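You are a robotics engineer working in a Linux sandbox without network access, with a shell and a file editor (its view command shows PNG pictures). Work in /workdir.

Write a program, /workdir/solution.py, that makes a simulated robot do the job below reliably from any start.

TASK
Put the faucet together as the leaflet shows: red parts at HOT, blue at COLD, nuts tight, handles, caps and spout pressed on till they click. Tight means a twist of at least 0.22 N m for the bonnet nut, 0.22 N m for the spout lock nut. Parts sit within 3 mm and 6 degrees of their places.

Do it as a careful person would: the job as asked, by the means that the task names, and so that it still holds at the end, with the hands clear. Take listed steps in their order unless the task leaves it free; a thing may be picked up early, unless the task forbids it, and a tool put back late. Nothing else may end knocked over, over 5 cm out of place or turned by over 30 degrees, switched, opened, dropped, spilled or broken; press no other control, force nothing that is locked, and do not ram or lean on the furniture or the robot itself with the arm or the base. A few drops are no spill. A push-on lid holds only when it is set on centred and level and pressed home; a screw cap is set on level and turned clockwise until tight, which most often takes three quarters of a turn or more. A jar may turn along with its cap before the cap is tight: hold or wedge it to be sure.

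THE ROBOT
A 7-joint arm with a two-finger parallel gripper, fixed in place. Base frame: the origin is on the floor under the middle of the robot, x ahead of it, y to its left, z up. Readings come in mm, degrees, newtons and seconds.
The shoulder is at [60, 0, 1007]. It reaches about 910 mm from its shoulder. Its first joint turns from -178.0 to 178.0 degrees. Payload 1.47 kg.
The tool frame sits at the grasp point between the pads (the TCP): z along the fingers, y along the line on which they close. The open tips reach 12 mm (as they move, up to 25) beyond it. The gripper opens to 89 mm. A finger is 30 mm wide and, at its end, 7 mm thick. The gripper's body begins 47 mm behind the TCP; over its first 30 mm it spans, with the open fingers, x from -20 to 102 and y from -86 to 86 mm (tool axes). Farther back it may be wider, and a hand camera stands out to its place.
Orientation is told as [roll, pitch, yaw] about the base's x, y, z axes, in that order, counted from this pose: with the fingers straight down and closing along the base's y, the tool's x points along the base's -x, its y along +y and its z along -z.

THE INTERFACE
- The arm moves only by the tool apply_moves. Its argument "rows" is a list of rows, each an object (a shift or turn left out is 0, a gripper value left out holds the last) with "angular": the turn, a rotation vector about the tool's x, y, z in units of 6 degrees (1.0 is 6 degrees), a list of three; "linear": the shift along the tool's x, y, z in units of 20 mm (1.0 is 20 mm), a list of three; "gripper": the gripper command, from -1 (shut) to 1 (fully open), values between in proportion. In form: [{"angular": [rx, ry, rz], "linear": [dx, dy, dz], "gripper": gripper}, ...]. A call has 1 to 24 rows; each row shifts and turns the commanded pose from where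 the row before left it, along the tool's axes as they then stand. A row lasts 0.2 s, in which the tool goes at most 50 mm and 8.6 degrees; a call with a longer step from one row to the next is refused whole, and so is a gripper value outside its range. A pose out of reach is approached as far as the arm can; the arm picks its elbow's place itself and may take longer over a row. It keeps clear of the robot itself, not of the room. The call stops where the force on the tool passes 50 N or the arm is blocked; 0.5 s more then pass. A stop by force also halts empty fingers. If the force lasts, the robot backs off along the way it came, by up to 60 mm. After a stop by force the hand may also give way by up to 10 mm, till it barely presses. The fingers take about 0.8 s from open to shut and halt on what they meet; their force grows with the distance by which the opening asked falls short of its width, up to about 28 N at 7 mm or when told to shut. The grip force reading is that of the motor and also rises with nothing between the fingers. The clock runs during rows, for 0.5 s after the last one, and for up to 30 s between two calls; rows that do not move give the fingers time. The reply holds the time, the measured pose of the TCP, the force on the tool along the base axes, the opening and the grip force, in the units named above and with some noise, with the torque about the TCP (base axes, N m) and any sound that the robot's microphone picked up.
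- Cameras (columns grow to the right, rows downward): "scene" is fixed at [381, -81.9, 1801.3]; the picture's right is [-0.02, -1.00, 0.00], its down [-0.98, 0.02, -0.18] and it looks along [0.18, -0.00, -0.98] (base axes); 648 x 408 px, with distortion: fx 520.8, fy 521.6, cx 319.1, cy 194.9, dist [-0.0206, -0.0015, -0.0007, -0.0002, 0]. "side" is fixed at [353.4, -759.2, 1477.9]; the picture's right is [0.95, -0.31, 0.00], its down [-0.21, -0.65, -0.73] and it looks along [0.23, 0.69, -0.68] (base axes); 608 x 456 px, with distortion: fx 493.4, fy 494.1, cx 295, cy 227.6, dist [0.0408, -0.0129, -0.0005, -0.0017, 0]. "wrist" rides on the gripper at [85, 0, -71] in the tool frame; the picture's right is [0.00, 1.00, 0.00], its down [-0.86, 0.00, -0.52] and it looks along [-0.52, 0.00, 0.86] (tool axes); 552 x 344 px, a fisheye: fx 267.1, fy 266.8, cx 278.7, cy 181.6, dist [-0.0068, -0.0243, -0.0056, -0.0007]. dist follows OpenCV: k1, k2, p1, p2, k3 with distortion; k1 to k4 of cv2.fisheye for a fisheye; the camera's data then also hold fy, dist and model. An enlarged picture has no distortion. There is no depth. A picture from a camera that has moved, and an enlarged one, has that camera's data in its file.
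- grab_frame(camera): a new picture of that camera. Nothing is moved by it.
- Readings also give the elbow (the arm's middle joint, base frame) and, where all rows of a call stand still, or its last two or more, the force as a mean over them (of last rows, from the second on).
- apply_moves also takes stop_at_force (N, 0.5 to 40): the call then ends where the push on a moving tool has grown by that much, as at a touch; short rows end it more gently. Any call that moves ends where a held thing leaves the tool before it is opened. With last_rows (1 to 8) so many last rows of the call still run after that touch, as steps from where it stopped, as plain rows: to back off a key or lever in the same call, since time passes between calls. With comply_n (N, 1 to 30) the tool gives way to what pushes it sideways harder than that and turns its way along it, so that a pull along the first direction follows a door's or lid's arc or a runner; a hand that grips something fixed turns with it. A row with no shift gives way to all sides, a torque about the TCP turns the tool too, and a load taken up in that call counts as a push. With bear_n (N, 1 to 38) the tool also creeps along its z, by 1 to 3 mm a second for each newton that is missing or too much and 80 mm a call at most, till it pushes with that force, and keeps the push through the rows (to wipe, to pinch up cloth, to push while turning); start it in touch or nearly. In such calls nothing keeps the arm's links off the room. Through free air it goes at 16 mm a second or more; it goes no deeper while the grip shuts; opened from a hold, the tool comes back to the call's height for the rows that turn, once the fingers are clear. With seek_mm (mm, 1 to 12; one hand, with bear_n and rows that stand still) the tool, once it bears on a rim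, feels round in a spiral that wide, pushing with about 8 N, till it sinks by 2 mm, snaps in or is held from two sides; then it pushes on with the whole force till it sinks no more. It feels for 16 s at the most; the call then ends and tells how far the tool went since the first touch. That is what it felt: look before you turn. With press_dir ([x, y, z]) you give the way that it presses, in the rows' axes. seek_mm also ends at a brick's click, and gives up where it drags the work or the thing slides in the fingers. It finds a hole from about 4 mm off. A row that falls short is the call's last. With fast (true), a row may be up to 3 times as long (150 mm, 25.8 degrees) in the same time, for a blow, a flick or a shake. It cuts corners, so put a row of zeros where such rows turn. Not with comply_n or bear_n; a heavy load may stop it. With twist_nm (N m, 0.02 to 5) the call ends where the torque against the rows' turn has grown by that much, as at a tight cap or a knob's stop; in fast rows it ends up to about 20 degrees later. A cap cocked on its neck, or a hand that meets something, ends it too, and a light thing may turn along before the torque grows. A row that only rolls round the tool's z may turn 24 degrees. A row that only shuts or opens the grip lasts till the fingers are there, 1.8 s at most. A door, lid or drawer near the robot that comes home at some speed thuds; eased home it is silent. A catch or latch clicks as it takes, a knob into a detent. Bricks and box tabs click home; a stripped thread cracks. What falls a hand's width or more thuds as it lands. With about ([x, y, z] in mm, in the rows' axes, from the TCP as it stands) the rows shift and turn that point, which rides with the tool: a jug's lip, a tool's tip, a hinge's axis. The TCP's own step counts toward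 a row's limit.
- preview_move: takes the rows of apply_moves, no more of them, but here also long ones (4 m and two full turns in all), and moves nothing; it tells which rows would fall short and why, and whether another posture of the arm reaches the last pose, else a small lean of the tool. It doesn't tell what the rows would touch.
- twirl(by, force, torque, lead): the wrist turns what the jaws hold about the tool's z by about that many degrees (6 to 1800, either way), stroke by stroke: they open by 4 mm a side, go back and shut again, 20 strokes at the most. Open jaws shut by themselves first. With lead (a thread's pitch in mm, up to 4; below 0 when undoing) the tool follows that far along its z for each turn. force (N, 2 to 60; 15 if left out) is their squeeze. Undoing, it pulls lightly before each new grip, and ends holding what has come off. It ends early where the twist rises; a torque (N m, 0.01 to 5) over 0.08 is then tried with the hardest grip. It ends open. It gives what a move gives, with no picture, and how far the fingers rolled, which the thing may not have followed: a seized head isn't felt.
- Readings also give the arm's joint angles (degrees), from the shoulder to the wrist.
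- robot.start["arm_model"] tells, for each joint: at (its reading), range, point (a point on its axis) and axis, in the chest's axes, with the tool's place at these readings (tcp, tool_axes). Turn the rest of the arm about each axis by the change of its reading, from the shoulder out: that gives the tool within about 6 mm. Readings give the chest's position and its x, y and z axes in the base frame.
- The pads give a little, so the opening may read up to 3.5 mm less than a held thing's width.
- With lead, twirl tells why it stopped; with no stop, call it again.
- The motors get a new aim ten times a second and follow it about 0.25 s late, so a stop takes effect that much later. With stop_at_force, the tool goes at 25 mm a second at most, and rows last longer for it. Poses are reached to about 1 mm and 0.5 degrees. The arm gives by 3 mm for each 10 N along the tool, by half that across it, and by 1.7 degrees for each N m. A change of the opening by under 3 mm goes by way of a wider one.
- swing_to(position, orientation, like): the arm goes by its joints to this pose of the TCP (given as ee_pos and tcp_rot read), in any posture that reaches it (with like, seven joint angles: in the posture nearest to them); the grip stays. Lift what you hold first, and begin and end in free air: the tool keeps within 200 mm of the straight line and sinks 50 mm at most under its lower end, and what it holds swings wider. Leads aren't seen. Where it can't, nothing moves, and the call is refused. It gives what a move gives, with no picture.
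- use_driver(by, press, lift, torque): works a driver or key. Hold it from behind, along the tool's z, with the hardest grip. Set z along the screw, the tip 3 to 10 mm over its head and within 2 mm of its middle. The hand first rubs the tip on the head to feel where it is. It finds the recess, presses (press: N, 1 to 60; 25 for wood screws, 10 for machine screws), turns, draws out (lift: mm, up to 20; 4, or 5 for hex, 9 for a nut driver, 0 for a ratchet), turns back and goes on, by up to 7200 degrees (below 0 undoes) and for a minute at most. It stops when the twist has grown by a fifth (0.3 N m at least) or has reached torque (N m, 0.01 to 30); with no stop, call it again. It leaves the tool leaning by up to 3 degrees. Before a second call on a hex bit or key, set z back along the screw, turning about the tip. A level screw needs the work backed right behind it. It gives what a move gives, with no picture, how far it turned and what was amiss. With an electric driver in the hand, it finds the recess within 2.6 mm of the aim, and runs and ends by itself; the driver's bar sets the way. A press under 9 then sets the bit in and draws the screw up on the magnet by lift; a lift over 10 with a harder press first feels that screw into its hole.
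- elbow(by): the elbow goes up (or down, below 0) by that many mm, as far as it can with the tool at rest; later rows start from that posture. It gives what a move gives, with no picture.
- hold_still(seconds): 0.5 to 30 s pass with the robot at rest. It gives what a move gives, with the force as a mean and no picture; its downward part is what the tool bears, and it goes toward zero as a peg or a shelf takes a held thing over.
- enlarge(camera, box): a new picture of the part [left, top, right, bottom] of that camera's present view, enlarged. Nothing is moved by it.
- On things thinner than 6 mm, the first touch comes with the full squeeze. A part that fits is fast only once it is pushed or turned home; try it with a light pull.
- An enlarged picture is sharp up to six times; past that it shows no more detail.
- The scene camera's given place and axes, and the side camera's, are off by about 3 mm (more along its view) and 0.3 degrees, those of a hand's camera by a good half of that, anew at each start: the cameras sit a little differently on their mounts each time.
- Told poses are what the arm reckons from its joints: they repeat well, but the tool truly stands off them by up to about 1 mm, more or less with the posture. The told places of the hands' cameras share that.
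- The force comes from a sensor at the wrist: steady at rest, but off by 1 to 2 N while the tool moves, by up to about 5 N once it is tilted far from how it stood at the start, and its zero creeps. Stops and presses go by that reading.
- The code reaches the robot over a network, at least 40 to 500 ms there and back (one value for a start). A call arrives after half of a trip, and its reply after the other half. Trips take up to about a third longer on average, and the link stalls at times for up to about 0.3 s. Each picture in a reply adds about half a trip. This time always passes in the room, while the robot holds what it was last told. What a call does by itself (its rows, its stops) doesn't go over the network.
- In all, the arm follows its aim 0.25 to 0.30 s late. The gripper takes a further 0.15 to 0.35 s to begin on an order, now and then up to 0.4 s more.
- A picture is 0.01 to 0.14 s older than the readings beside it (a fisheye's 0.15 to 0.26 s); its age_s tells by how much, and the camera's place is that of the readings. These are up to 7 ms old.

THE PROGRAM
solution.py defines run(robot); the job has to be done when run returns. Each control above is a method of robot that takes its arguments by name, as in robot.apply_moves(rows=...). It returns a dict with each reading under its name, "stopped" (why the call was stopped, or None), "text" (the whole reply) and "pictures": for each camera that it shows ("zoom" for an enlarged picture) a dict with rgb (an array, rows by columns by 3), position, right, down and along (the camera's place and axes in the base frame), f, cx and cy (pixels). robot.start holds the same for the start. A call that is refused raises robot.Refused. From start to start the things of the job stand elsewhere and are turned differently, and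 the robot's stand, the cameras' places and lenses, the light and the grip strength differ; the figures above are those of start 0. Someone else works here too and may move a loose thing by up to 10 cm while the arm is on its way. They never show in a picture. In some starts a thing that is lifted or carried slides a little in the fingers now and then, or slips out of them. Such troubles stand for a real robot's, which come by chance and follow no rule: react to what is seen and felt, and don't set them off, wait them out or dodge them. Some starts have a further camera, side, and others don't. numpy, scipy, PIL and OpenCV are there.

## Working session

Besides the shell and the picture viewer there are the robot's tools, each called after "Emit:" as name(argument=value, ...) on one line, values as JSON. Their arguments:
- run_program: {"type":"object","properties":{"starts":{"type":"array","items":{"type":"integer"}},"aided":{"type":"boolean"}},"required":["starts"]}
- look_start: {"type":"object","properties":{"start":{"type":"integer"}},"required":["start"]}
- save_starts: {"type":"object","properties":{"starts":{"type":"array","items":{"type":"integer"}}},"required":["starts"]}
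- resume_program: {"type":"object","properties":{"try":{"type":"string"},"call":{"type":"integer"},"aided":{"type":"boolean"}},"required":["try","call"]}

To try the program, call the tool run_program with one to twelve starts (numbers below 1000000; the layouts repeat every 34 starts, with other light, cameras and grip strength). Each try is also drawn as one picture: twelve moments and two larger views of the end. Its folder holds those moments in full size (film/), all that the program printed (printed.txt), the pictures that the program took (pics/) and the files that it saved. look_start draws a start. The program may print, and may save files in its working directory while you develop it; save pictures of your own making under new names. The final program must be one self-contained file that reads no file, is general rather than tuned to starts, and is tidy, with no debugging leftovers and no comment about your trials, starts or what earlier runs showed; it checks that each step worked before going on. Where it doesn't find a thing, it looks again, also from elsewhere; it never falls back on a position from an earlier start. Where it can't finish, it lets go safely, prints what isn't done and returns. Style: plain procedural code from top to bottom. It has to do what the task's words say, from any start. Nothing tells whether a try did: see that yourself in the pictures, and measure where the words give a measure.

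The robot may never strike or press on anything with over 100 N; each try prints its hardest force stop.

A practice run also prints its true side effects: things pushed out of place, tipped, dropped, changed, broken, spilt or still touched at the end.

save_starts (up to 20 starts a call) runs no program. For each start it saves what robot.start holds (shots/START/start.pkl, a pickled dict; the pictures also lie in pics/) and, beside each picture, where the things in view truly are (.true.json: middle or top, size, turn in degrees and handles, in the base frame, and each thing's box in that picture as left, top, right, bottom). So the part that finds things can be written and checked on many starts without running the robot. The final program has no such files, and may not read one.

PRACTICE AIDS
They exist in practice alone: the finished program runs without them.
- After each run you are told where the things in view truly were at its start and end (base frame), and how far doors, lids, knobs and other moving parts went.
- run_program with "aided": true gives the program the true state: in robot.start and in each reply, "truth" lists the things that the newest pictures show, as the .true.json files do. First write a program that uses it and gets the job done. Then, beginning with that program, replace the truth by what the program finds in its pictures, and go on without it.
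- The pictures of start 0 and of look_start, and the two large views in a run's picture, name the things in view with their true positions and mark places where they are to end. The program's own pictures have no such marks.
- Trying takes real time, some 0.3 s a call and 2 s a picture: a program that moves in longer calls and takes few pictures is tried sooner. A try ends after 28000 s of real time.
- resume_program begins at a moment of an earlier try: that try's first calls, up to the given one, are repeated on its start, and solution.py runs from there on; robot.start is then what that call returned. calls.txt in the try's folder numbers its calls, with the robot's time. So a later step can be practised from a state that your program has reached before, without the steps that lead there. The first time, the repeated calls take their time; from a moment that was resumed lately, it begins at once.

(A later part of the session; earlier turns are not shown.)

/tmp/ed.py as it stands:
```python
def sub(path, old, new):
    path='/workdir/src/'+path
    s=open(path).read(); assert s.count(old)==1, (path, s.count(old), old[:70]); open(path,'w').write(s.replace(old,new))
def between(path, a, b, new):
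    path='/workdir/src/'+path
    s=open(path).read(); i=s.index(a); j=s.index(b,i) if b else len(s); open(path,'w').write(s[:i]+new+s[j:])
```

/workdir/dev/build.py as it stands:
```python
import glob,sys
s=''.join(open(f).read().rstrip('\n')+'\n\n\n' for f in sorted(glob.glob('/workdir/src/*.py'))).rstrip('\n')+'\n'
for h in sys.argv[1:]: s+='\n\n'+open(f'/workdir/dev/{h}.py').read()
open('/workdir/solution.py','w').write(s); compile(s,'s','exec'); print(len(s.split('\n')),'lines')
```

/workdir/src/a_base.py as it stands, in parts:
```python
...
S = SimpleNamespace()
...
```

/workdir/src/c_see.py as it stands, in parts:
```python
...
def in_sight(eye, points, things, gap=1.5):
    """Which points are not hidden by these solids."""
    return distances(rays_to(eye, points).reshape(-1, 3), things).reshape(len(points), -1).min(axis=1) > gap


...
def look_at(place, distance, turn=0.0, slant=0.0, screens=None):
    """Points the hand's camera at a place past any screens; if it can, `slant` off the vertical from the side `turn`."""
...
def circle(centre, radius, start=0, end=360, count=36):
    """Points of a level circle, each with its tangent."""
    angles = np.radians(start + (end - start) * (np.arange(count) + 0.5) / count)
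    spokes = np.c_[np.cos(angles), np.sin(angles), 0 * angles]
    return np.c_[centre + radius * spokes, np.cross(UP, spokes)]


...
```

```bash
cd /workdir; diff -ru /tmp/src_bak_080 src | head -400; cat /tmp/body33.py
```

```text
diff -ru /tmp/src_bak_080/da_find.py src/da_find.py
--- /tmp/src_bak_080/da_find.py	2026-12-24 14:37:42.764828783 +0000
+++ src/da_find.py	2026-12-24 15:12:07.049474488 +0000
@@ -346,7 +346,8 @@
         if not (S.stands or find_stands(sights)):
             continue
         if before and middles is rounds[0]:
-            S.loose = [part for part in before if part.sure and (at_home(part) or still_there(part, sights))]
+            S.loose = [part for part in before
+                       if is_on_mate(WAITING, part) or (part.sure and (at_home(part) or still_there(part, sights)))]
         names, passed_over = sorted({name for name, _ in missing() if name in LOOKS}), []
         finds = [find for middle, view in sights for find in spot(view, free_places(middle, 190), names)]
         take_in(finds, not before, passed_over)
diff -ru /tmp/src_bak_080/db_steps.py src/db_steps.py
--- /tmp/src_bak_080/db_steps.py	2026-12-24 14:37:42.764850363 +0000
+++ src/db_steps.py	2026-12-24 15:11:35.702365298 +0000
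@@ -1,13 +1,13 @@
 # ---------------------------------------------------------------- the leaflet
 
-def step(name, place, mate, entry, seat, colour=None, tight=None, clicks=False):
+def step(name, place, mate, entry, seat, colour=None, tight=None, clicks=False, turn=0):
     """A part's way onto its mate; heights are those of its foot.
 
     entry: where it first meets its mate. seat: where it comes to rest. tight: where a nut
-    ends when it is screwed home.
+    ends when it is screwed home. turn: how far it stands turned from the front.
     """
     return SimpleNamespace(kind=name, colour=colour, place=place, mate=mate, entry=entry, seat=seat, tight=tight,
-                           top=DECK + MATES[mate][0][0][1] if mate else entry, end=tight or seat, clicks=clicks,
+                           top=DECK + MATES[mate][0][0][1] if mate else entry, end=tight or seat, clicks=clicks, turn=turn,
                            title=" ".join(filter(None, (colour, name, PLACE_NAMES.get(place)))))
 
 
@@ -32,4 +32,13 @@
     step("spout", MIDDLE, "post", 858, 828, clicks=True),
 ]
 
+# Where the spout waits while a part is taken from behind its peg; it is turned, so that it does not click on.
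+WAITING = step("spout", MIDDLE, "post", 858, 826, turn=-35)
+
+
+def way_home(name):
+    """The way of the rod back into its rack, or of the spout back onto its peg."""
+    x, y, z = S.homes[name]
+    return step(name, (x, y), None, PEG_TOP if name == "spout" else 791, z)
+
 
diff -ru /tmp/src_bak_080/e_grasp.py src/e_grasp.py
--- /tmp/src_bak_080/e_grasp.py	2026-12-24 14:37:42.764922793 +0000
+++ src/e_grasp.py	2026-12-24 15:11:35.715544498 +0000
@@ -139,6 +139,12 @@
     return ways
 
 
+def ways_into_bore():
+    """The ways to dip the lower corner of the shut fingers into a ring that lies flat."""
+    return [SimpleNamespace(knob=about("z", turn) @ [-1, 0, 2], turn=turn, lean=lean, side=-15, depth=0, width=0, span=0,
+                            cost=abs(lean - 45) / 4) for turn, lean in product(range(0, 360, 5), range(36, 57, 4))]
+
+
 def in_hand(part, pose):
     """The part in the tool's frame, for the hand at a pose."""
     axes = hand_axes(*pose[3:])
@@ -204,16 +210,17 @@
                     break
 
 
-def seat_heading(held, width, foot, rise, liked=0, without=()):
-    """The heading, near the liked one from outward, in which the hand can lower a held part onto a place; or None.
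+def seat_heading(held, width, step, liked=0, without=()):
+    """The heading, near the liked one from outward, in which the hand can lower a held part onto a step's seat; or None.
 
     A spout that is held from the side goes on turned, which keeps the hand off the handles.
     """
+    foot, rise = seat_of(step)
     period, things = KINDS[held.kind].period, solids(without, over=foot[2] + 1)
     headings = outward(foot) + liked + np.arange(0, 360, 15)
     if period:
-        headings = np.arange(0, 360, period) - bearing(hand_axes(0, upright_lean(held)) @ held.axes[:, 0])
-    if held.kind == "spout" and held.fallen:
+        headings = step.turn + np.arange(0, 360, period) - bearing(hand_axes(0, upright_lean(held)) @ held.axes[:, 0])
+    if held.kind == "spout" and held.fallen and not step.turn:
         headings = headings + 34 * np.sign(wrap(headings))
     poses = sorted((holding_pose(held, foot, heading) for heading in headings),
                    key=lambda pose: abs(pose[3] - outward(pose) - liked))
@@ -240,7 +247,7 @@
             key = grasp.lean, grasp.side, part.fallen and grasp.turn
             if key not in will_seat:
                 held = in_hand(part, grasp.pose)
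-                will_seat[key] = seat_heading(held, grasp.width, *seat_of(step), without=[part]) is not None
+                will_seat[key] = seat_heading(held, grasp.width, step, without=[part]) is not None
             if not will_seat[key]:
                 continue
         if plan_route(S.pose, shifted(grasp.pose, grasp.lane), grasp.opening):
diff -ru /tmp/src_bak_080/f_handle.py src/f_handle.py
--- /tmp/src_bak_080/f_handle.py	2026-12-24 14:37:42.764895493 +0000
+++ src/f_handle.py	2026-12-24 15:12:07.056983235 +0000
@@ -87,7 +87,8 @@
     balls, things, taken_at = np.vstack([hand_balls(S.width), balls_of(S.held)]), solids(), S.pose
     S.clicked = False
     if S.held.kind == "spout" and not S.held.fallen:
-        ease(max(held_part().foot[2] + 12, PEG_TOP + 3), 22)
+        height = held_part().foot[2]
+        ease(max(height + 12, (WAITING.entry if height > DECK else PEG_TOP) + 3), 22)
     poses = [shifted(S.pose, share * lane) for share in np.linspace(0.2, 1, 9)]
     pose = next((pose for pose in poses if pose[2] > clear_height(pose, balls, things, 8)), poses[-1])
     if not follow([pose], 5, 0, stop_at_force=12) or np.linalg.norm(S.force - S.no_load) > 10:
@@ -247,7 +248,7 @@
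 def can_bring(step):
     """Whether the arm gets the held part onto a step's seat from the posture that it is in."""
     seat, rise = seat_of(step)
-    heading = seat_heading(S.held, S.width, seat, rise, S.pose[3] - outward(S.pose))
+    heading = seat_heading(S.held, S.width, step, S.pose[3] - outward(S.pose))
     if heading is None:
         return False
     over = holding_pose(S.held, seat + rise * UP, heading)
@@ -257,7 +258,7 @@
 def put_on(step):
     """Carries the held part to its seat and puts it on; where it does not go in, tries a little to each side."""
     seat, rise = seat_of(step)
-    heading = seat_heading(S.held, S.width, seat, rise, S.pose[3] - outward(S.pose))
+    heading = seat_heading(S.held, S.width, step, S.pose[3] - outward(S.pose))
     if heading is None:
         raise Trouble(f"no room to put the {step.kind} on")
     for aside in np.array([(0, 0), (0, 0), (-1, 0), (1, 0), (0, 1), (0, -1), (-2, 0), (2, 0)]):
@@ -451,6 +452,14 @@
         and lane_is_free(end, grasp.lane, hand, things, 0.5)
 
 
+def push(part, grasp, shift):
+    """Brings the fingers to a part without closing them, moves them along the table by a shift, and takes them away."""
+    reach_for(part, grasp)
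+    follow([shifted(S.pose, shift)], 2, 0, stop_at_force=6)
+    follow([shifted(S.pose, -2 * unit(shift)), shifted(S.pose, grasp.lane - 2 * unit(shift))], 5)
+    S.way_out = []
+
+
 def slide_out(handle, things):
     """Slides a handle by a knob to a free spot, and gives it as it is left; None if no knob can be held firmly."""
     shifts = free_spots(handle)[:200] - handle.foot
@@ -481,22 +490,41 @@
             shift += unit(shift) * (grasp.opening - grasp.width) / 2
             if can_shift(grasp, shift, np.zeros((0, 4)), things) and \
                     can_travel(shifted(grasp.pose, grasp.lane), grasp.opening, grasp.pose, shifted(grasp.pose, shift)):
-                reach_for(handle, grasp)
-                follow([shifted(S.pose, shift)], 2, 0, stop_at_force=5)
-                follow([shifted(S.pose, -2 * unit(shift)), shifted(S.pose, grasp.lane - 2 * unit(shift))], 5)
-                handle.axes, S.way_out = turned[turn].axes, []
+                push(handle, grasp, shift)
+                handle.axes = turned[turn].axes
                 return handle
     return None
 
 
+def drag_out(ring, things):
+    """Drags a ring by its bore to where it can be taken, and gives it as it is left; None if that cannot be done."""
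+    spots = sorted(places_about(ring.foot, 100, 10), key=lambda spot: np.linalg.norm(spot - ring.foot))
+    spots = [spot for spot in spots if abs(spot[1]) < 315 and (spot - ring.foot) @ unit(S.shoulder - ring.foot) > 10]
+    hooks, holds = ways_into_bore(), list(ways_to_hold(ring, False, False))
+    for margins, lean in ((TIGHT, 32), (ROOMY, 45), (TIGHT, 45)):
+        ways = [way for way in holds if abs(way.lean) <= lean]
+        for hook in islice(with_room(ring, [(hooks, (0, 5, 0)), (hooks, (0, 2, 4))], things), 4):
+            for spot in spots:
+                left, shift = moved(ring, spot - ring.foot, np.eye(3)), spot - ring.foot + 5 * unit(spot - ring.foot)
+                if can_shift(hook, shift, balls_of(in_hand(ring, hook.pose)), things) \
+                        and any(with_room(left, [(ways, margins)], things)) \
+                        and can_travel(shifted(hook.pose, hook.lane), 0, hook.pose, shifted(hook.pose, shift)):
+                    push(ring, hook, shift)
+                    ring.foot = left.foot
+                    return ring
+    return None
+
+
 def work_free(part):
-    """Works a handle that stands in a tight corner toward the open, and gives it as it is seen then."""
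+    """Works a handle or a ring that stands in a tight corner toward the open, and gives it as it is seen then."""
+    things, left = solids([part], over=part.ground + 1), None
     if part.kind == "handle" and not part.fallen:
-        things = solids([part], over=part.ground + 1)
         left = slide_out(part, things) or turn_out(part, things)
-        if left:
-            return look_anew(left)
-    raise Trouble(f"there is no room to take the {part.kind}")
+    if part.kind == "ring" and not part.fallen:
+        left = drag_out(part, things)
+    if left is None:
+        raise Trouble(f"there is no room to take the {part.kind}")
+    return look_anew(left)
 
 
 def fetch(step, chosen):
@@ -575,6 +603,27 @@
     S.fitted.append(make_part(step.kind, np.r_[step.place, step.end], colour=step.colour))
 
 
+def spout_bars(step):
+    """Whether a step's ring lies behind the spout's peg and cannot be taken there."""
+    rings, peg = [part for part in S.loose if part.kind == step.kind == "ring"], S.homes["spout"]
+    return step.place != MIDDLE and len(rings) > 0 and all(
+        ring.foot[0] > peg[0] and np.linalg.norm(ring.foot - peg) < 200 and not choose_grasp(ring) for ring in rings)
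+
+
+def hang_spout(step):
+    """Stands the spout where it is to wait, and sees that it is there."""
+    spout = next((part for part in S.loose if part.kind == "spout"), None)
+    if not (S.held or (spout and is_on_mate(step, spout))):
+        fetch(step, spout)
+    if S.held:
+        put_on(step)
+        spout = let_go(45)
+    seen = look_on_mate(step)
+    if seen is None:
+        raise Trouble("the spout is not seen where it is to wait")
+    S.loose = [part for part in S.loose if part is not spout] + [seen]
+
+
 def back_off():
     """Gets the hand into free air after a step went wrong, and empty unless it holds the rod or the spout."""
     note(S.robot.hold_still(seconds=1.0))
diff -ru /tmp/src_bak_080/g_run.py src/g_run.py
--- /tmp/src_bak_080/g_run.py	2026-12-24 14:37:42.764957153 +0000
+++ src/g_run.py	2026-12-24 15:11:35.730407242 +0000
@@ -13,14 +13,17 @@
     return False
 
 
+def carry_out(action, step):
+    S.clicked, S.caution = False, 0
+    return persist(step.title, lambda: action(step), lambda: (back_off(), take_stock(step)), 8)
+
+
 def leave():
     """Lets go of what the hand holds, on something that bears it, and takes the hand clear."""
     if S.held or S.way_out:
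         persist("backing off", back_off, None, 1)
     if S.held and S.held.kind in S.homes:
-        x, y, z = S.homes[S.held.kind]
-        way_back = step(S.held.kind, (x, y), None, PEG_TOP if S.held.kind == "spout" else 791, z)
-        if persist("putting it back", lambda: put_on(way_back), back_off, 1):
+        if persist("putting it back", lambda: put_on(way_home(S.held.kind)), back_off, 1):
             let_go(45)
     if S.held and not persist("setting it down", set_down, back_off, 1):
         follow([shifted(S.pose, (TABLE - underside(held_part())) * UP)], 5, stop_at_force=4)
@@ -33,8 +36,10 @@
     begin(robot)
     if persist("finding the deck", measure_deck, lambda: None, 3) and persist("finding the parts", survey, back_off, 2):
         for step in STEPS:
-            S.clicked, S.caution = False, 0
-            if not persist(step.title, lambda: install(step), lambda: (back_off(), take_stock(step)), 8):
+            jobs = [(install, step)]
+            if spout_bars(step):
+                jobs = [(hang_spout, WAITING), *jobs, (hang_spout, way_home("spout"))]
+            if not all(carry_out(*job) for job in jobs):
                 break
         persist("taking the hand clear", leave, back_off, 3)
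     left = [step.title for step in STEPS[len(S.fitted):]]
def run(robot):
    begin(robot)
    if persist("finding the deck", measure_deck, lambda: None, 3) and persist("finding the parts", survey, back_off, 2):
        for step in STEPS[:3]:
            jobs = [(install, step)]
            if spout_bars(step):
                jobs = [(hang_spout, WAITING), *jobs, (hang_spout, way_home("spout"))]
            for action, each in jobs:
                S.clicked, S.caution = False, 0
                if not persist(each.title, lambda: action(each), lambda: (back_off(), take_stock(each)), 2): break
    print('fitted',len(S.fitted),[(p.kind,p.foot.round(1),round(facing(p))) for p in S.loose if p.kind=='spout'])
    _pickle.dump(dict(fits=_L.fits, origin=S.origin, frame=S.frame), open('fits.pkl', 'wb'))
```

```bash
cd /workdir; grep -n "def look_closely" -A42 src/*.py | cut -d- -f3- | cut -c1-170; grep -n "def reach_for" -A36 src/*.py | cut -d- -f3- | cut -c1-170; grep -n "def look_anew" -A22 src/*.py | cut -d- -f3- | cut -c1-170; grep -n "def look_at" -A30 src/*.py | cut -d- -f3- | cut -c1-170
```

```text
src/f_handle.py:20:def look_closely(part):
    """Measures anew where a loose part is."""
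    screens, top = solids([part], over=part.ground + 5), top_of(part)
    if in_sight(S.tcp + S.axes @ S.lens.eye, circle(top, 6, count=8)[:, :3], screens).mean() < 0.7:
        look_at(top, 200, screens=screens)
    view = picture_of(part, margin=16)
    on_peg = part.kind == "spout" and at_home(part)
    outline = np.vstack(stand_outlines(part, view.eye)) if on_peg else outline_of(part, view.eye)
    outline = outline[in_sight(view.eye, outline[:, :3], screens) & past_fingers(view.eye, outline[:, :3])]
    part.sure = False
    if len(outline) < 15:
        raise Trouble(f"the {part.kind} is hidden")
    seen, outline = search_near(part, view, outline, 5)
    seen, share = refine(seen, [(view, outline)], reaches=(1.5, 0.8), pivot=middle_of(seen))
    if share < (0.4 if part.fallen else 0.55):
        raise Trouble(f"the {part.kind} is not where it was")
    part.foot, part.axes, part.sure = seen.foot, seen.axes, True


def check_hold():
    if abs(S.opening - S.width) > 4:
        raise Trouble(f"the {S.held.kind} is not in the fingers")


def reach_for(part, grasp):
    """Brings the open fingers round a loose part."""
    travel(shifted(grasp.pose, grasp.lane), grasp.opening)
    look_closely(part)
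    pose = grasp_pose(part, grasp)
    hover = shifted(pose, grasp.lane)
    if np.linalg.norm(hover[:3] - S.tcp) > 12:
        travel(hover, grasp.opening)
    S.way_out, part.sure = [hover], False
    if not (follow([hover, shifted(pose, 4 * unit(grasp.lane))], 5, 0, stop_at_force=5)
            and follow([pose], 3, 0, stop_at_force=5)) and np.linalg.norm(pose[:3] - S.tcp) > 2:
        raise Trouble(f"something is in the way of the {part.kind}")
    if np.linalg.norm(pose[:3] - S.tcp) > 0.6:
        nudge(0.8 * (pose[:3] - S.tcp))


def take(part, grasp):
    """Closes the fingers on a loose part."""
    reach_for(part, grasp)
src/f_handle.py:44:def reach_for(part, grasp):
    """Brings the open fingers round a loose part."""
    travel(shifted(grasp.pose, grasp.lane), grasp.opening)
    look_closely(part)
    pose = grasp_pose(part, grasp)
    hover = shifted(pose, grasp.lane)
    if np.linalg.norm(hover[:3] - S.tcp) > 12:
        travel(hover, grasp.opening)
    S.way_out, part.sure = [hover], False
    if not (follow([hover, shifted(pose, 4 * unit(grasp.lane))], 5, 0, stop_at_force=5)
            and follow([pose], 3, 0, stop_at_force=5)) and np.linalg.norm(pose[:3] - S.tcp) > 2:
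        raise Trouble(f"something is in the way of the {part.kind}")
    if np.linalg.norm(pose[:3] - S.tcp) > 0.6:
        nudge(0.8 * (pose[:3] - S.tcp))


def take(part, grasp):
    """Closes the fingers on a loose part."""
    reach_for(part, grasp)
    pose, S.no_load = S.pose, S.force
    set_grip(0)
    S.held, S.next_lean = in_hand(part, pose), grasp.next_lean
    if grasp.askew:
        S.width = max(S.opening, 6)
    else:
        S.width, S.held.foot[1] = grasp.width, np.median(S.off_centre)
    S.loose = [other for other in S.loose if other is not part]
    check_hold()


def ease(height, force):
    """Moves the held part's foot up or down to a height in short steps that give way to a sideways push."""
    for _ in range(32):
        push, left = S.force - S.no_load, height - held_part().foot[2]
        binds = np.hypot(*push[:2]) > 2
        if abs(left) < 1.5 or (abs(push[2]) > force and not binds) or S.clicked:
            break
src/f_handle.py:419:def look_anew(part):
    """Finds out how a part has come to rest that was just set down."""
    seen = identify(part, [(part.kind, part.colour)])
    if seen is None:
        raise Trouble(f"the {part.kind} is not where it was set down")
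    S.loose = [other for other in S.loose if other is not part] + [seen]
    return seen


def make_room(part):
    """Moves the nearest loose part that can be taken away from beside a part; False if there is none."""
    for other in sorted(S.loose, key=lambda other: np.linalg.norm(middle_of(other) - middle_of(part))):
        if other is not part and other.kind in LOOKS and np.linalg.norm(middle_of(other) - middle_of(part)) < 110:
            grasp = choose_grasp(other)
            if grasp:
                take(other, grasp)
                lift(grasp.lane)
                look_anew(set_down(away_from=part))
                return True
    return False


def knob_grasps(handle, ways, things):
src/c_see.py:81:def look_at(place, distance, turn=0.0, slant=0.0, screens=None):
    """Points the hand's camera at a place past any screens; if it can, `slant` off the vertical from the side `turn`."""
    right_posture()
    things, balls = solids(), hand_balls(WIDE_OPEN)
    wanted = about("z", outward(place) + turn) @ about("y", slant) @ -UP
    options = []
    for side, lean in product(range(-120, 121, 20), range(-12, 63, 6)):
        axes = hand_axes(outward(place) + side, lean)
        sight = axes @ about("y", -18) @ UP
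        pose = make_pose(place - distance * sight - axes @ S.lens.eye, outward(place) + side, lean)
        hidden = screens is not None and not in_sight(place - distance * sight, place[None], screens)[0]
        options.append((np.linalg.norm(sight - wanted) + abs(side - turn) / 600 + 2 * hidden, pose))
    for _, pose in sorted(options, key=lambda option: option[0]):
        if reachable(pose) and room(pose, balls, things) > 20 and can_travel(pose, WIDE_OPEN):
            travel(pose, WIDE_OPEN)
            return
    raise Trouble("no place to look from")


# ---------------------------------------------------------------- fitting outlines to edges

def circle(centre, radius, start=0, end=360, count=36):
    """Points of a level circle, each with its tangent."""
    angles = np.radians(start + (end - start) * (np.arange(count) + 0.5) / count)
    spokes = np.c_[np.cos(angles), np.sin(angles), 0 * angles]
    return np.c_[centre + radius * spokes, np.cross(UP, spokes)]


def line(start, end, count=10):
    points = np.linspace(start, end, count + 2)[1:-1]
    return np.c_[points, np.tile(unit(np.subtract(end, start)), (count, 1))]
```

```bash
cd /workdir; ls runs/081_start33 runs/081_start33/pics | tail -30; tail -50 runs/081_start33/log.txt | cut -c1-200; tail -45 runs/081_start33/calls.txt | cut -c1-140; cat dev/mkresume.py; cat /tmp/body28.py
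```

```text
105_zoom.json
105_zoom.png
114_zoom.json
114_zoom.png
117_zoom.json
117_zoom.png
139_zoom.json
139_zoom.png
151_zoom.json
151_zoom.png
155_zoom.json
155_zoom.png
162_zoom.json
162_zoom.png
165_zoom.json
165_zoom.png
168_zoom.json
168_zoom.png
171_zoom.json
171_zoom.png
174_zoom.json
174_zoom.png
178_zoom.json
178_zoom.png
181_zoom.json
181_zoom.png
184_zoom.json
184_zoom.png
187_zoom.json
187_zoom.png
    41     fit 3 look_closely ring at [-206.7  181.9  740. ] d [ 0.1 -0.2  0. ] rot [0. 0. 0.] share 0.92 n 76
    46  !! reach_for Trouble something is in the way of the ring | pose [-206.8  182.1  766.8   -0.1    0.1] open 67.9
    66   finds [('ring', [-184, 117, 744], 0, 0.94), ('ring', [-184, 117, 744], 0, 0.94)] missing [('ring', None)] real 51
    81   identify 4  ring mid [-184.   117.2  744. ] tilt 0 facing 0 under 740.0 score 0.94 ->  ring mid [-183.7  117.   744. ] tilt 0 facing 0 under 740.0 score 0.85 13s
    81   finds [] missing [] real 64
    81   finds [] missing [] real 64
    81  survey [('rod', [61, 250, 744], 0.6), ('spout', [55, -250, 748], 0.6), ('lock nut', [-78, 34, 740], 0.98), ('collar', [-152, -17, 740], 0.98), ('cap', [-97, -108, 740], 0.96), ('ring', [144, -
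    81  == STEP ring at HOT real 64 calls 29
    81   pick ring [-183.7  117.   740. ] pose [-183.7  117.   763.1   60.5    0. ] side 0 slack 14
    87     fit 5 look_closely ring at [-184.2  117.1  740. ] d [-0.4  0.2  0. ] rot [0. 0. 0.] share 0.79 n 76
    95   picked open 52.4 grip 27.9 held [-0.3  0.  23. ] j [25.5, 9.7, 9.9, 145.2, -3.7, 25.4, -66.9]
   102     fit 6 fitted ring at [-15.4  73.3 836. ] d [-0.2  0.1  0.3] rot [-0.1  0.5 -0. ] share 0.87 n 76
   102     fit 7 measure_mate valve at [  0.3 101.1 798. ] d [ 0.3 -0.5  0. ] rot [0. 0. 0.] share 0.81 n 52
   105    settle miss [-0.1 -0.3  3.2  0.1 -0.2] pose [  0.6 101.8 846.8  61.7  -0.5]
   108    lower 4 gap -0.5 F [-0.4  0.1  1.4] xy [  0.5 100.4] 
   111     fit 8 seen_on_mate ring at [ -0.  100.9 798.1] d [-0.  -0.7  0.1] rot [0. 0. 0.] share 0.84 n 76
   111  == STEP ring on the middle post real 85 calls 42
   111   pick ring [-198.6 -196.4  740. ] pose [-198.5 -196.4  763.1  -45.     0. ] side 0 slack 14
   116     fit 9 look_closely ring at [-198.9 -196.5  740. ] d [-0.4 -0.1  0. ] rot [0. 0. 0.] share 0.96 n 76
   124   picked open 53.9 grip 27.8 held [-0.7  0.  23.3] j [10.0, 29.1, -10.6, 114.7, 8.6, 36.6, -5.9]
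   133     fit 10 fitted ring at [-32.8   9.7 872.1] d [-0.4  1.   0.2] rot [-0.1 -0.1 -0. ] share 0.87 n 76
   133     fit 11 measure_mate post at [ -0.2   0.4 798. ] d [-0.2  0.4  0. ] rot [0. 0. 0.] share 0.69 n 52
   139    settle miss [-0.2 -0.   0.8 -0.3  0. ] pose [  1.    1.1 847.  -17.5   0.4]
   142    lower 4 gap 0.3 F [-0.1  0.3  1.1] xy [0.3 0.2] 
   145     fit 12 seen_on_mate ring at [ -0.    0.1 798. ] d [-0.   0.1 -0. ] rot [0. 0. 0.] share 0.78 n 58
   145   pick spout [  54.6 -249.9  748. ] pose [  38.1 -249.5  866.1   -0.8   24. ] side 0 slack 14
   149     fit 13 look_closely spout at [  54.3 -249.6  748. ] d [0.7 0.2 0. ] rot [0.  0.  0.9] share 0.92 n 76
   156   picked open 20.8 grip 27.6 held [-33.    0.1 114.8] j [1.4, 48.8, 8.0, 69.3, 13.0, 44.1, -47.3]
   170    ease left 1.1 push [ 0.4 -0.  -2.6]
   181     fit 14 fitted spout at [  1.6   0.8 871.6] d [ 1.1 -1.1  0.5] rot [ 0.2  0.8 -0. ] share 0.50 n 60
   181     fit 15 fitted spout at [  6.7  -5.2 873.1] d [-0.5 -0.4 -0.2] rot [ 0.6 -0.3  0. ] share 0.97 n 62
   181     fit 16 fitted spout at [  6.8  -5.2 874.8] d [-0.4 -0.4 -0.3] rot [ 0.6 -0.4  0. ] share 1.00 n 64
   181     fit 17 fitted spout at [  6.8  -5.1 873.1] d [-0.5  0.8 -0.2] rot [-0.  -0.3 -0. ] share 0.97 n 62
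   181     fit 18 fitted spout at [  6.8  -5.2 879.1] d [-0.5 -0.4  0.3] rot [ 0.6  0.3 -0. ] share 0.92 n 62
   186    settle miss [-0.2 -0.   2.9 -0.1  0.3] pose [-12.    9.5 976.5 -35.1  18.5]
   189    lower 4 gap 4.1 F [ 1.  -0.6 -1.6] xy [-0.1  0.9] 
   192    lower 11 gap 1.1 F [-0.3 -0.1 -1.2] xy [0.3 0.8] 
   193    lower 3 gap 1.0 F [ 0.4  0.1 -1.8] xy [-0.7  0.9] 
   201     fit 19 seen_on_mate spout at [ -0.8   0.6 826. ] d [-0.8  0.6  0. ] rot [ 0.   0.  -0.6] share 0.65 n 142
   201  == STEP ring at COLD real 153 calls 87
   201   reach ring [ 144.1 -269.6  740. ] facing 0 pose [ 134.6 -269.1  769.8    0.    48. ] side -15 open 0 depth 0
   233  !! reach_for Trouble the ring is hidden | pose [ 134.1 -269.2  837.1   -0.2   48. ] open 0.0
   253   finds [('ring', [143, -270, 744], 0, 0.95)] missing [('ring', None)] real 212
   262   identify 20  ring mid [ 143.4 -269.8  744. ] tilt 0 facing 0 under 740.0 score 0.95 ->  ring mid [ 143.5 -269.3  744. ] tilt 0 facing 2 under 740.0 score 0.88 10s
   262   finds [] missing [] real 222
   262   finds [] missing [] real 222
   262  survey [('rod', [61, 250, 744], 0.6), ('lock nut', [-78, 34, 740], 0.98), ('collar', [-152, -17, 740], 0.98), ('cap', [-97, -108, 740], 0.96), ('cap', [-80, 93, 740], 0.91), ('bell', [-95, -29
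   262  == STEP ring at COLD real 222 calls 100
   262   reach ring [ 143.5 -269.3  740. ] facing 2 pose [ 134.1 -268.2  769.8   -3.3   48. ] side -15 open 0 depth 0
   269  !! reach_for Trouble the ring is hidden | pose [ 133.2 -268.4  835.6   -3.3   47.8] open 0.0
114 180.9 s apply_moves
115 181.0 s enlarge
116 184.2 s apply_moves
117 185.5 s apply_moves
118 188.8 s apply_moves
119 192.0 s apply_moves
120 193.4 s apply_moves
121 194.7 s apply_moves
122 196.4 s apply_moves
123 196.6 s preview_move
124 200.6 s apply_moves
125 200.7 s enlarge
126 229.0 s preview_move
127 232.9 s apply_moves
128 233.1 s enlarge
129 234.8 s hold_still
130 236.2 s apply_moves
131 237.3 s apply_moves
132 237.5 s preview_move
133 242.2 s apply_moves
134 242.3 s enlarge
135 242.6 s preview_move
136 244.8 s apply_moves
137 245.0 s enlarge
138 245.2 s preview_move
139 247.5 s apply_moves
140 247.6 s enlarge
141 247.8 s preview_move
142 250.1 s apply_moves
143 250.2 s enlarge
144 250.4 s preview_move
145 252.8 s apply_moves
146 252.9 s enlarge
147 254.0 s preview_move
148 256.9 s apply_moves
149 257.0 s enlarge
150 257.3 s preview_move
151 259.9 s apply_moves
152 260.1 s enlarge
153 260.3 s preview_move
154 261.6 s apply_moves
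155 261.7 s enlarge
156 266.2 s preview_move
157 268.9 s apply_moves
158 269.1 s enlarge
"""python3 dev/mkresume.py RUN body.py -> dev/resumed.py"""
import sys,pickle,re,numpy as np
d=pickle.load(open(f'/workdir/runs/{sys.argv[1]}/fits.pkl','rb'))
log=open(f'/workdir/runs/{sys.argv[1]}/log.txt').read()
mount=re.search(r'mount (\[.*\])',log).group(1)
s=f'''
def _restore(robot):
    begin(robot)
    S.origin, S.frame, S.mount = np.array({d['origin'].tolist()}), np.array({d['frame'].tolist()}), np.array({mount})
    note(S.reply)
def _stands(rod=(60,250), spout=(55,-250)):
    x, y = rod
    S.stands = [block(x - 130, x + 19, y - 22.5, y + 22.5, 763), block(x - 17, x + 18, y - 17, y + 17, 791), column(spout, 24, 748), column(spout, 9, PEG_TOP)]
    S.rack_holes = np.array([[x-50, y, 744], [x-105, y, 744.]])
def _fitted(n):
    S.fitted = [make_part(s.kind, np.r_[s.place, s.tight or s.seat], colour=s.colour) for s in STEPS[:n]]
def _F(): return S.frame.T @ S.reply['ft_force'], (S.frame.T @ S.reply['ft_torque']).round(2).tolist()
'''+open(sys.argv[2]).read()
open('/workdir/dev/resumed.py','w').write(s)
def run(robot):
    import glob, json
    _restore(robot); _stands([60.6,250],[55,-250]); _fitted(12); S.off_centre=[-1.0]
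    S.homes={'rod':np.array([60.6,250,744.]),'spout':np.array([55,-250,748.])}
    S.loose=[make_part('spout',[55,-250,748]),make_part('rod',[60.6,250,744]),make_part('cap',[-135,122,740],0,'red'),make_part('cap',[-144.7,-180.1,740],0,'blue'),make_part('handle',[-0.2,-173.9,740],82.2)]
    def load(p):
        j=json.load(open(p[:-4]+'.json')); j['rgb']=cv2.imread(p)[...,::-1]; j['position']=np.array(j['position']); return view_of(j,True)
    ps=sorted(glob.glob('/workdir/runs/078_start28/pics/*zoom.png')); m=S.mount; S.mount=np.zeros(6); v=load(ps[0])
    white=np.median(sample(v.rgb,project(v,deck_top())),axis=0); S.balance=white.mean()/white
    S.backdrop=[load(p) for p in ps[3:8]]; S.mount=m
    for step in STEPS[12:13]:
        S.clicked=False
        if not persist(step.title, lambda: install(step), lambda: (back_off(), take_stock(step)), 2): break
    print('fitted',len(S.fitted))
    _pickle.dump(dict(fits=_L.fits, origin=S.origin, frame=S.frame), open('fits.pkl', 'wb'))
```

View /workdir/runs/081_start33/pics/187_zoom.png

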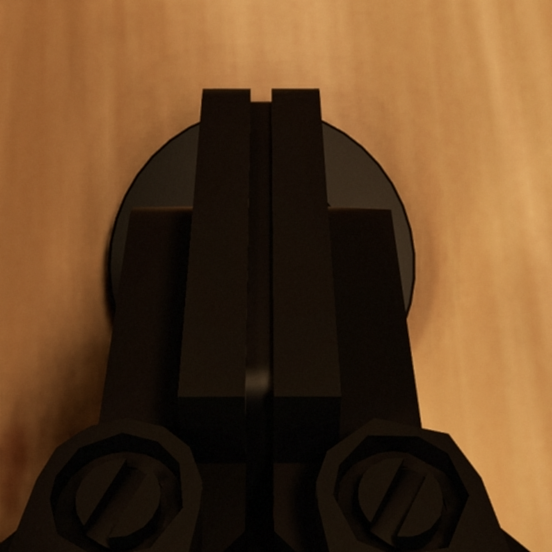

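```bash
cd /workdir; grep -n "def past_fingers" -A14 src/*.py | cut -c1-170; grep -n "def in_sight" -A14 src/*.py | cut -c1-170;  grep -n "def picture_of" -A14 src/*.py | cut -c1-170; grep survey runs/081_start33/log.txt | tail -1; grep -n "def grasp_pose" -A14 src/*.py; grep -n "def identify" -A40 src/*.py | cut -c1-170; sed -n '/^def fetch/,/^def install/p' src/f_handle.py
```

```text
src/c_see.py:74:def past_fingers(eye, points):
src/c_see.py-75-    """Which points are not hidden by the fingers."""
src/c_see.py-76-    x, y, z = np.moveaxis((rays_to(eye, points) - S.tcp) @ S.axes, -1, 0)
src/c_see.py-77-    aside = np.abs(y) - S.opening / 2
src/c_see.py-78-    return ~((np.abs(x) < 17) & (aside > -0.7) & (aside < 18) & (z < tip_reach(S.opening) + 2)).any(axis=1)
src/c_see.py-79-
src/c_see.py-80-
src/c_see.py-81-def look_at(place, distance, turn=0.0, slant=0.0, screens=None):
src/c_see.py-82-    """Points the hand's camera at a place past any screens; if it can, `slant` off the vertical from the side `turn`."""
src/c_see.py-83-    right_posture()
src/c_see.py-84-    things, balls = solids(), hand_balls(WIDE_OPEN)
src/c_see.py-85-    wanted = about("z", outward(place) + turn) @ about("y", slant) @ -UP
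src/c_see.py-86-    options = []
src/c_see.py-87-    for side, lean in product(range(-120, 121, 20), range(-12, 63, 6)):
src/c_see.py-88-        axes = hand_axes(outward(place) + side, lean)
src/c_see.py:69:def in_sight(eye, points, things, gap=1.5):
src/c_see.py-70-    """Which points are not hidden by these solids."""
src/c_see.py-71-    return distances(rays_to(eye, points).reshape(-1, 3), things).reshape(len(points), -1).min(axis=1) > gap
src/c_see.py-72-
src/c_see.py-73-
src/c_see.py-74-def past_fingers(eye, points):
src/c_see.py-75-    """Which points are not hidden by the fingers."""
src/c_see.py-76-    x, y, z = np.moveaxis((rays_to(eye, points) - S.tcp) @ S.axes, -1, 0)
src/c_see.py-77-    aside = np.abs(y) - S.opening / 2
src/c_see.py-78-    return ~((np.abs(x) < 17) & (aside > -0.7) & (aside < 18) & (z < tip_reach(S.opening) + 2)).any(axis=1)
src/c_see.py-79-
src/c_see.py-80-
src/c_see.py-81-def look_at(place, distance, turn=0.0, slant=0.0, screens=None):
src/c_see.py-82-    """Points the hand's camera at a place past any screens; if it can, `slant` off the vertical from the side `turn`."""
src/c_see.py-83-    right_posture()
src/f_handle.py:8:def picture_of(*parts, margin=12):
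src/f_handle.py-9-    return zoom(np.vstack([around(ball[:3], margin + ball[3]) for part in parts for ball in balls_of(part)]))
src/f_handle.py-10-
src/f_handle.py-11-
src/f_handle.py-12-def search_near(part, view, outline, span):
src/f_handle.py-13-    """The part shifted on its level to where its outline matches a picture best."""
src/f_handle.py-14-    shifts = level_grid(*[np.arange(-span, span + 0.1, 1.0)] * 2, 0).reshape(-1, 3)
src/f_handle.py-15-    scores = match(view, edge_field(view, part.foot, 0.8), outline, shifts) - np.linalg.norm(shifts, axis=1) / 200
src/f_handle.py-16-    shift = shifts[scores.argmax()]
src/f_handle.py-17-    return moved(part, shift, np.eye(3)), placed(outline, shift, np.eye(3))
src/f_handle.py-18-
src/f_handle.py-19-
src/f_handle.py-20-def look_closely(part):
src/f_handle.py-21-    """Measures anew where a loose part is."""
src/f_handle.py-22-    screens, top = solids([part], over=part.ground + 5), top_of(part)
   262  survey [('rod', [61, 250, 744], 0.6), ('lock nut', [-78, 34, 740], 0.98), ('collar', [-152, -17, 740], 0.98), ('cap', [-97, -108, 740], 0.96), ('cap', [-80, 93, 740], 0.91), ('bell', [-95, -295, 740], 0.91), ('bonnet nut', [-174, 65, 740], 0.9), ('bell', [-105, 287, 740], 0.85), ('bonnet nut', [-151, -91, 740], 0.84), ('cartridge', [-162, 306, 740], 0.82), ('handle', [-87, -191, 740], 0.79), ('handle', [-82, 178, 740], 0.76), ('cartridge', [-241, 269, 740], 0.73), ('spout', [-1, 1, 826], 0.6), ('ring', [144, -269, 740], 0.88)] missing []
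src/e_grasp.py:12:def grasp_pose(part, way):
src/e_grasp.py-13-    """The pose in which the fingers hold a part in this way; or None.
src/e_grasp.py-14-
src/e_grasp.py-15-    The way tells the hand's heading from the part's own, its lean and how far off the pads'
src/e_grasp.py-16-    middle the part is. For an upright part it tells how high over its foot the finger tips
src/e_grasp.py-17-    end, and for a fallen one, or one taken by a knob, the hold and how deep between the
src/e_grasp.py-18-    fingers that lies.
src/e_grasp.py-19-    """
src/e_grasp.py-20-    spec, heading = KINDS[part.kind], facing(part) + way.turn
src/e_grasp.py-21-    axes, aside = hand_axes(heading, way.lean), np.median(S.off_centre)
src/e_grasp.py-22-    if hasattr(way, "knob"):
src/e_grasp.py-23-        touch = part.foot + part.axes @ way.knob
src/e_grasp.py-24-        return make_pose(touch - axes @ [way.side, aside, tip_reach(way.width) - way.depth], heading, way.lean)
src/e_grasp.py-25-    if part.fallen:
src/e_grasp.py-26-        touch = part.foot + way.height * part.axes[:, 2] + way.offset * np.cross(axes[:, 1], part.axes[:, 2])
src/da_find.py:225:def identify(find, wanted):
src/da_find.py-226-    """Looks at a find from three sides; gives the one of the wanted parts that it is, as it lies, or None."""
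src/da_find.py-227-    middle, size, looks = middle_of(find), KINDS[find.kind].size, []
src/da_find.py-228-    screens, options = solids([find], over=find.ground + 5), []
src/da_find.py-229-    for turn in (-100, 0, 100):
src/da_find.py-230-        look_at(middle, 185 + size, turn, 30, screens)
src/da_find.py-231-        view = zoom(around(middle, 1.25 * size + 18))
src/da_find.py-232-        view.gleam = gleam_of(view, middle)
src/da_find.py-233-        looks.append((view, edge_field(view, middle, 1.2)))
src/da_find.py-234-    places = places_about(middle, 10 + size / 2.5, 1.2 + size / 80, find.ground)
src/da_find.py-235-    for name, colour in [item for item in wanted if item[0] == find.kind or item[0] in LOOKS]:
src/da_find.py-236-        for rest, raised in [(rest, 0) for rest in KINDS[name].rests] + PROPPED * (name in LOOKS):
src/da_find.py-237-            for guess in best_rests(name, colour, places + raised * UP, rest, looks, 2 if name in LOOKS else 4):
src/da_find.py-238-                guess.ground = find.ground
src/da_find.py-239-                options.append(judged(guess, looks, screens, 0.06 * ((rest, raised) in PROPPED)))
src/da_find.py-240-    if find.kind not in LOOKS and not at_home(find) and max(option.score for option in options) < 0.56:
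src/da_find.py-241-        guesses = leaning_rods(find, looks) if find.kind == "rod" else leaning_spouts(find, looks, screens)
src/da_find.py-242-        options += [judged(guess, looks, screens, 0.06) for guess in guesses]
src/da_find.py-243-    part = max(options, key=lambda option: option.score)
src/da_find.py-244-    part.fallen = part.axes[2, 2] < 0.985
src/da_find.py-245-    part.foot[2] += max(part.ground - underside(part), 0)
src/da_find.py-246-    if not part.fallen and underside(part) < part.ground + 2:
src/da_find.py-247-        part.foot[2], part.axes = part.ground, about("z", bearing(part.axes[:, 0]))
src/da_find.py-248-    return part if part.score > 0.47 else None
src/da_find.py-249-
src/da_find.py-250-
src/da_find.py-251-def places_about(middle, span, step=2.0, height=TABLE):
src/da_find.py-252-    return level_grid(*[np.arange(-span, span, step) + at for at in middle[:2]], height).reshape(-1, 3)
src/da_find.py-253-
src/da_find.py-254-
src/da_find.py-255-def free_places(middle, span):
src/da_find.py-256-    """Places about a middle at which no known thing stands: on the table, on the deck and in the rack."""
src/da_find.py-257-    on_deck = level_grid(np.arange(-42, 55, 2.0), np.arange(-142, 143, 2.0), DECK).reshape(-1, 3)
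src/da_find.py-258-    feet = np.vstack([places_about(middle, span), on_deck])
src/da_find.py-259-    feet = feet[(feet[:, 0] > -275) & (np.abs(feet[:, 1]) < 350)]
src/da_find.py-260-    feet = np.vstack([feet[distances(feet + 6 * UP, solids()) > 5], S.rack_holes])
src/da_find.py-261-    return feet[np.abs(feet - middle)[:, :2].max(axis=1) < span]
src/da_find.py-262-
src/da_find.py-263-
src/da_find.py-264-def stand_outlines(part, eye):
src/da_find.py-265-    """The edges of the lift rod and of its rack, or of the spout and of its peg."""
def fetch(step, chosen):
    """Takes a part for a step, or the chosen one; by way of a free spot if it has fallen over or cannot be held well."""
    for _ in range(8):
        right_posture()
        options = [part for part in S.loose if (part.kind, part.colour) == (step.kind, step.colour)]
        options = [chosen] if chosen else sorted(options, key=lambda part: np.linalg.norm(part.foot[:2] - step.place))
        if not options:
            raise Trouble(f"the {step.kind} was not found")
        for aim, part in product((step, None), options):
            grasp = choose_grasp(part, aim)
            if grasp:
                take(part, grasp)
                lift(grasp.lane)
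                if aim and (not part.fallen or can_bring(step)):
                    return
                S.next_lean = grasp.lean if aim else grasp.next_lean
                chosen = look_anew(set_down())
                break
        else:
            if not make_room(options[0]):
                chosen = work_free(options[0])
    raise Trouble(f"no good hold on the {step.kind} was found")


def slip_on(step):
    """Stands the spout that is held from the side loosely on its post, and gives it as it is seen there."""
    put_on(SimpleNamespace(**{**vars(step), "clicks": False}))
    let_go(70)
    S.loose.pop()
    spout = look_on_mate(step)
    if spout is None:
        raise Trouble("the spout is not seen on its post")
    S.loose.append(spout)
    return spout


def turn_home(step, spout):
    """Takes the spout that sits loosely on its post by its bend, lifts and turns it to the front, and presses it on."""
    grasp = choose_grasp(spout, step)
    if grasp is None:
        raise Trouble("there is no room to take the spout")
    take(spout, grasp)
    S.clicked = False
    ease(step.seat + 14, 14)
    foot = held_part().foot
    if foot[2] > step.seat + 8:
        follow([holding_pose(S.held, foot, heading) for heading in np.linspace(wrap(S.pose[3]), 0, 16)], stop_at_force=15)
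    if abs(wrap(S.pose[3])) > 2 or not press_home(step):
        let_go(45)
        raise Trouble("the spout did not click")


def install(step):
```

```bash
cd /workdir; python3 - <<'E'
exec(open('/tmp/ed.py').read())
import inspect
try: print(inspect.signature(sub))
except Exception as e: print(e)
p='/workdir/src/f_handle.py'
s=open(p).read()
old="    if in_sight(S.tcp + S.axes @ S.lens.eye, circle(top, 6, count=8)[:, :3], screens).mean() < 0.7:\n        look_at(top, 200, screens=screens)\n"
new="    if S.opening < 3 or in_sight(S.tcp + S.axes @ S.lens.eye, circle(top, 6, count=8)[:, :3], screens).mean() < 0.7:\n        look_at(top, 200, screens=screens)\n"
assert s.count(old)==1
open(p,'w').write(s.replace(old,new))
E
cp /tmp/body33.py dev/resumed.py; python3 dev/build.py hooks resumed; grep -n "def travel" -A25 src/*.py | cut -c1-170
```

```text
(path, old, new)
2332 lines
src/b_space.py:174:def travel(goal, opening=None):
src/b_space.py-175-    """Takes the hand to a pose; if it is stopped, the way that it came is its way out, and it keeps higher next."""
src/b_space.py-176-    start, route = S.pose, plan_route(S.pose, goal, S.opening if opening is None else opening)
src/b_space.py-177-    if route is None:
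src/b_space.py-178-        raise Trouble("no free way for the hand")
src/b_space.py-179-    if not follow(route, 22 if S.held else 37, 2, opening):
src/b_space.py-180-        passed = np.argmin([np.linalg.norm(pose - S.pose) for pose in route])
src/b_space.py-181-        S.way_out = [start, *route[:passed]][::-1][:4]
src/b_space.py-182-        S.caution += 20 * ("force" in str(S.reply["stopped"]))
src/b_space.py-183-        raise Trouble("the arm was stopped on its way")
src/b_space.py-184-
src/b_space.py-185-
src/b_space.py-186-def home():
src/b_space.py-187-    """A pose high over the front of the table."""
src/b_space.py-188-    return make_pose(np.array([-180, 0, 1070.0]), outward(np.zeros(3)), 0)
src/b_space.py-189-
src/b_space.py-190-
src/b_space.py-191-def can_travel(goal, opening, *then):
src/b_space.py-192-    """Whether there is a way to a goal, and on through further poses, that the arm can follow."""
src/b_space.py-193-    route = plan_route(S.pose, goal, opening)
src/b_space.py-194-    return route is not None and can_follow([*route, *then])
src/b_space.py-195-
src/b_space.py-196-
src/b_space.py-197-def upright():
src/b_space.py-198-    _, _, upper_arm, _, forearm, wrist, _ = S.reply["joint angles"]
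src/b_space.py-199-    return abs(upper_arm) < 60 and abs(forearm) < 100 and wrist > 10
```

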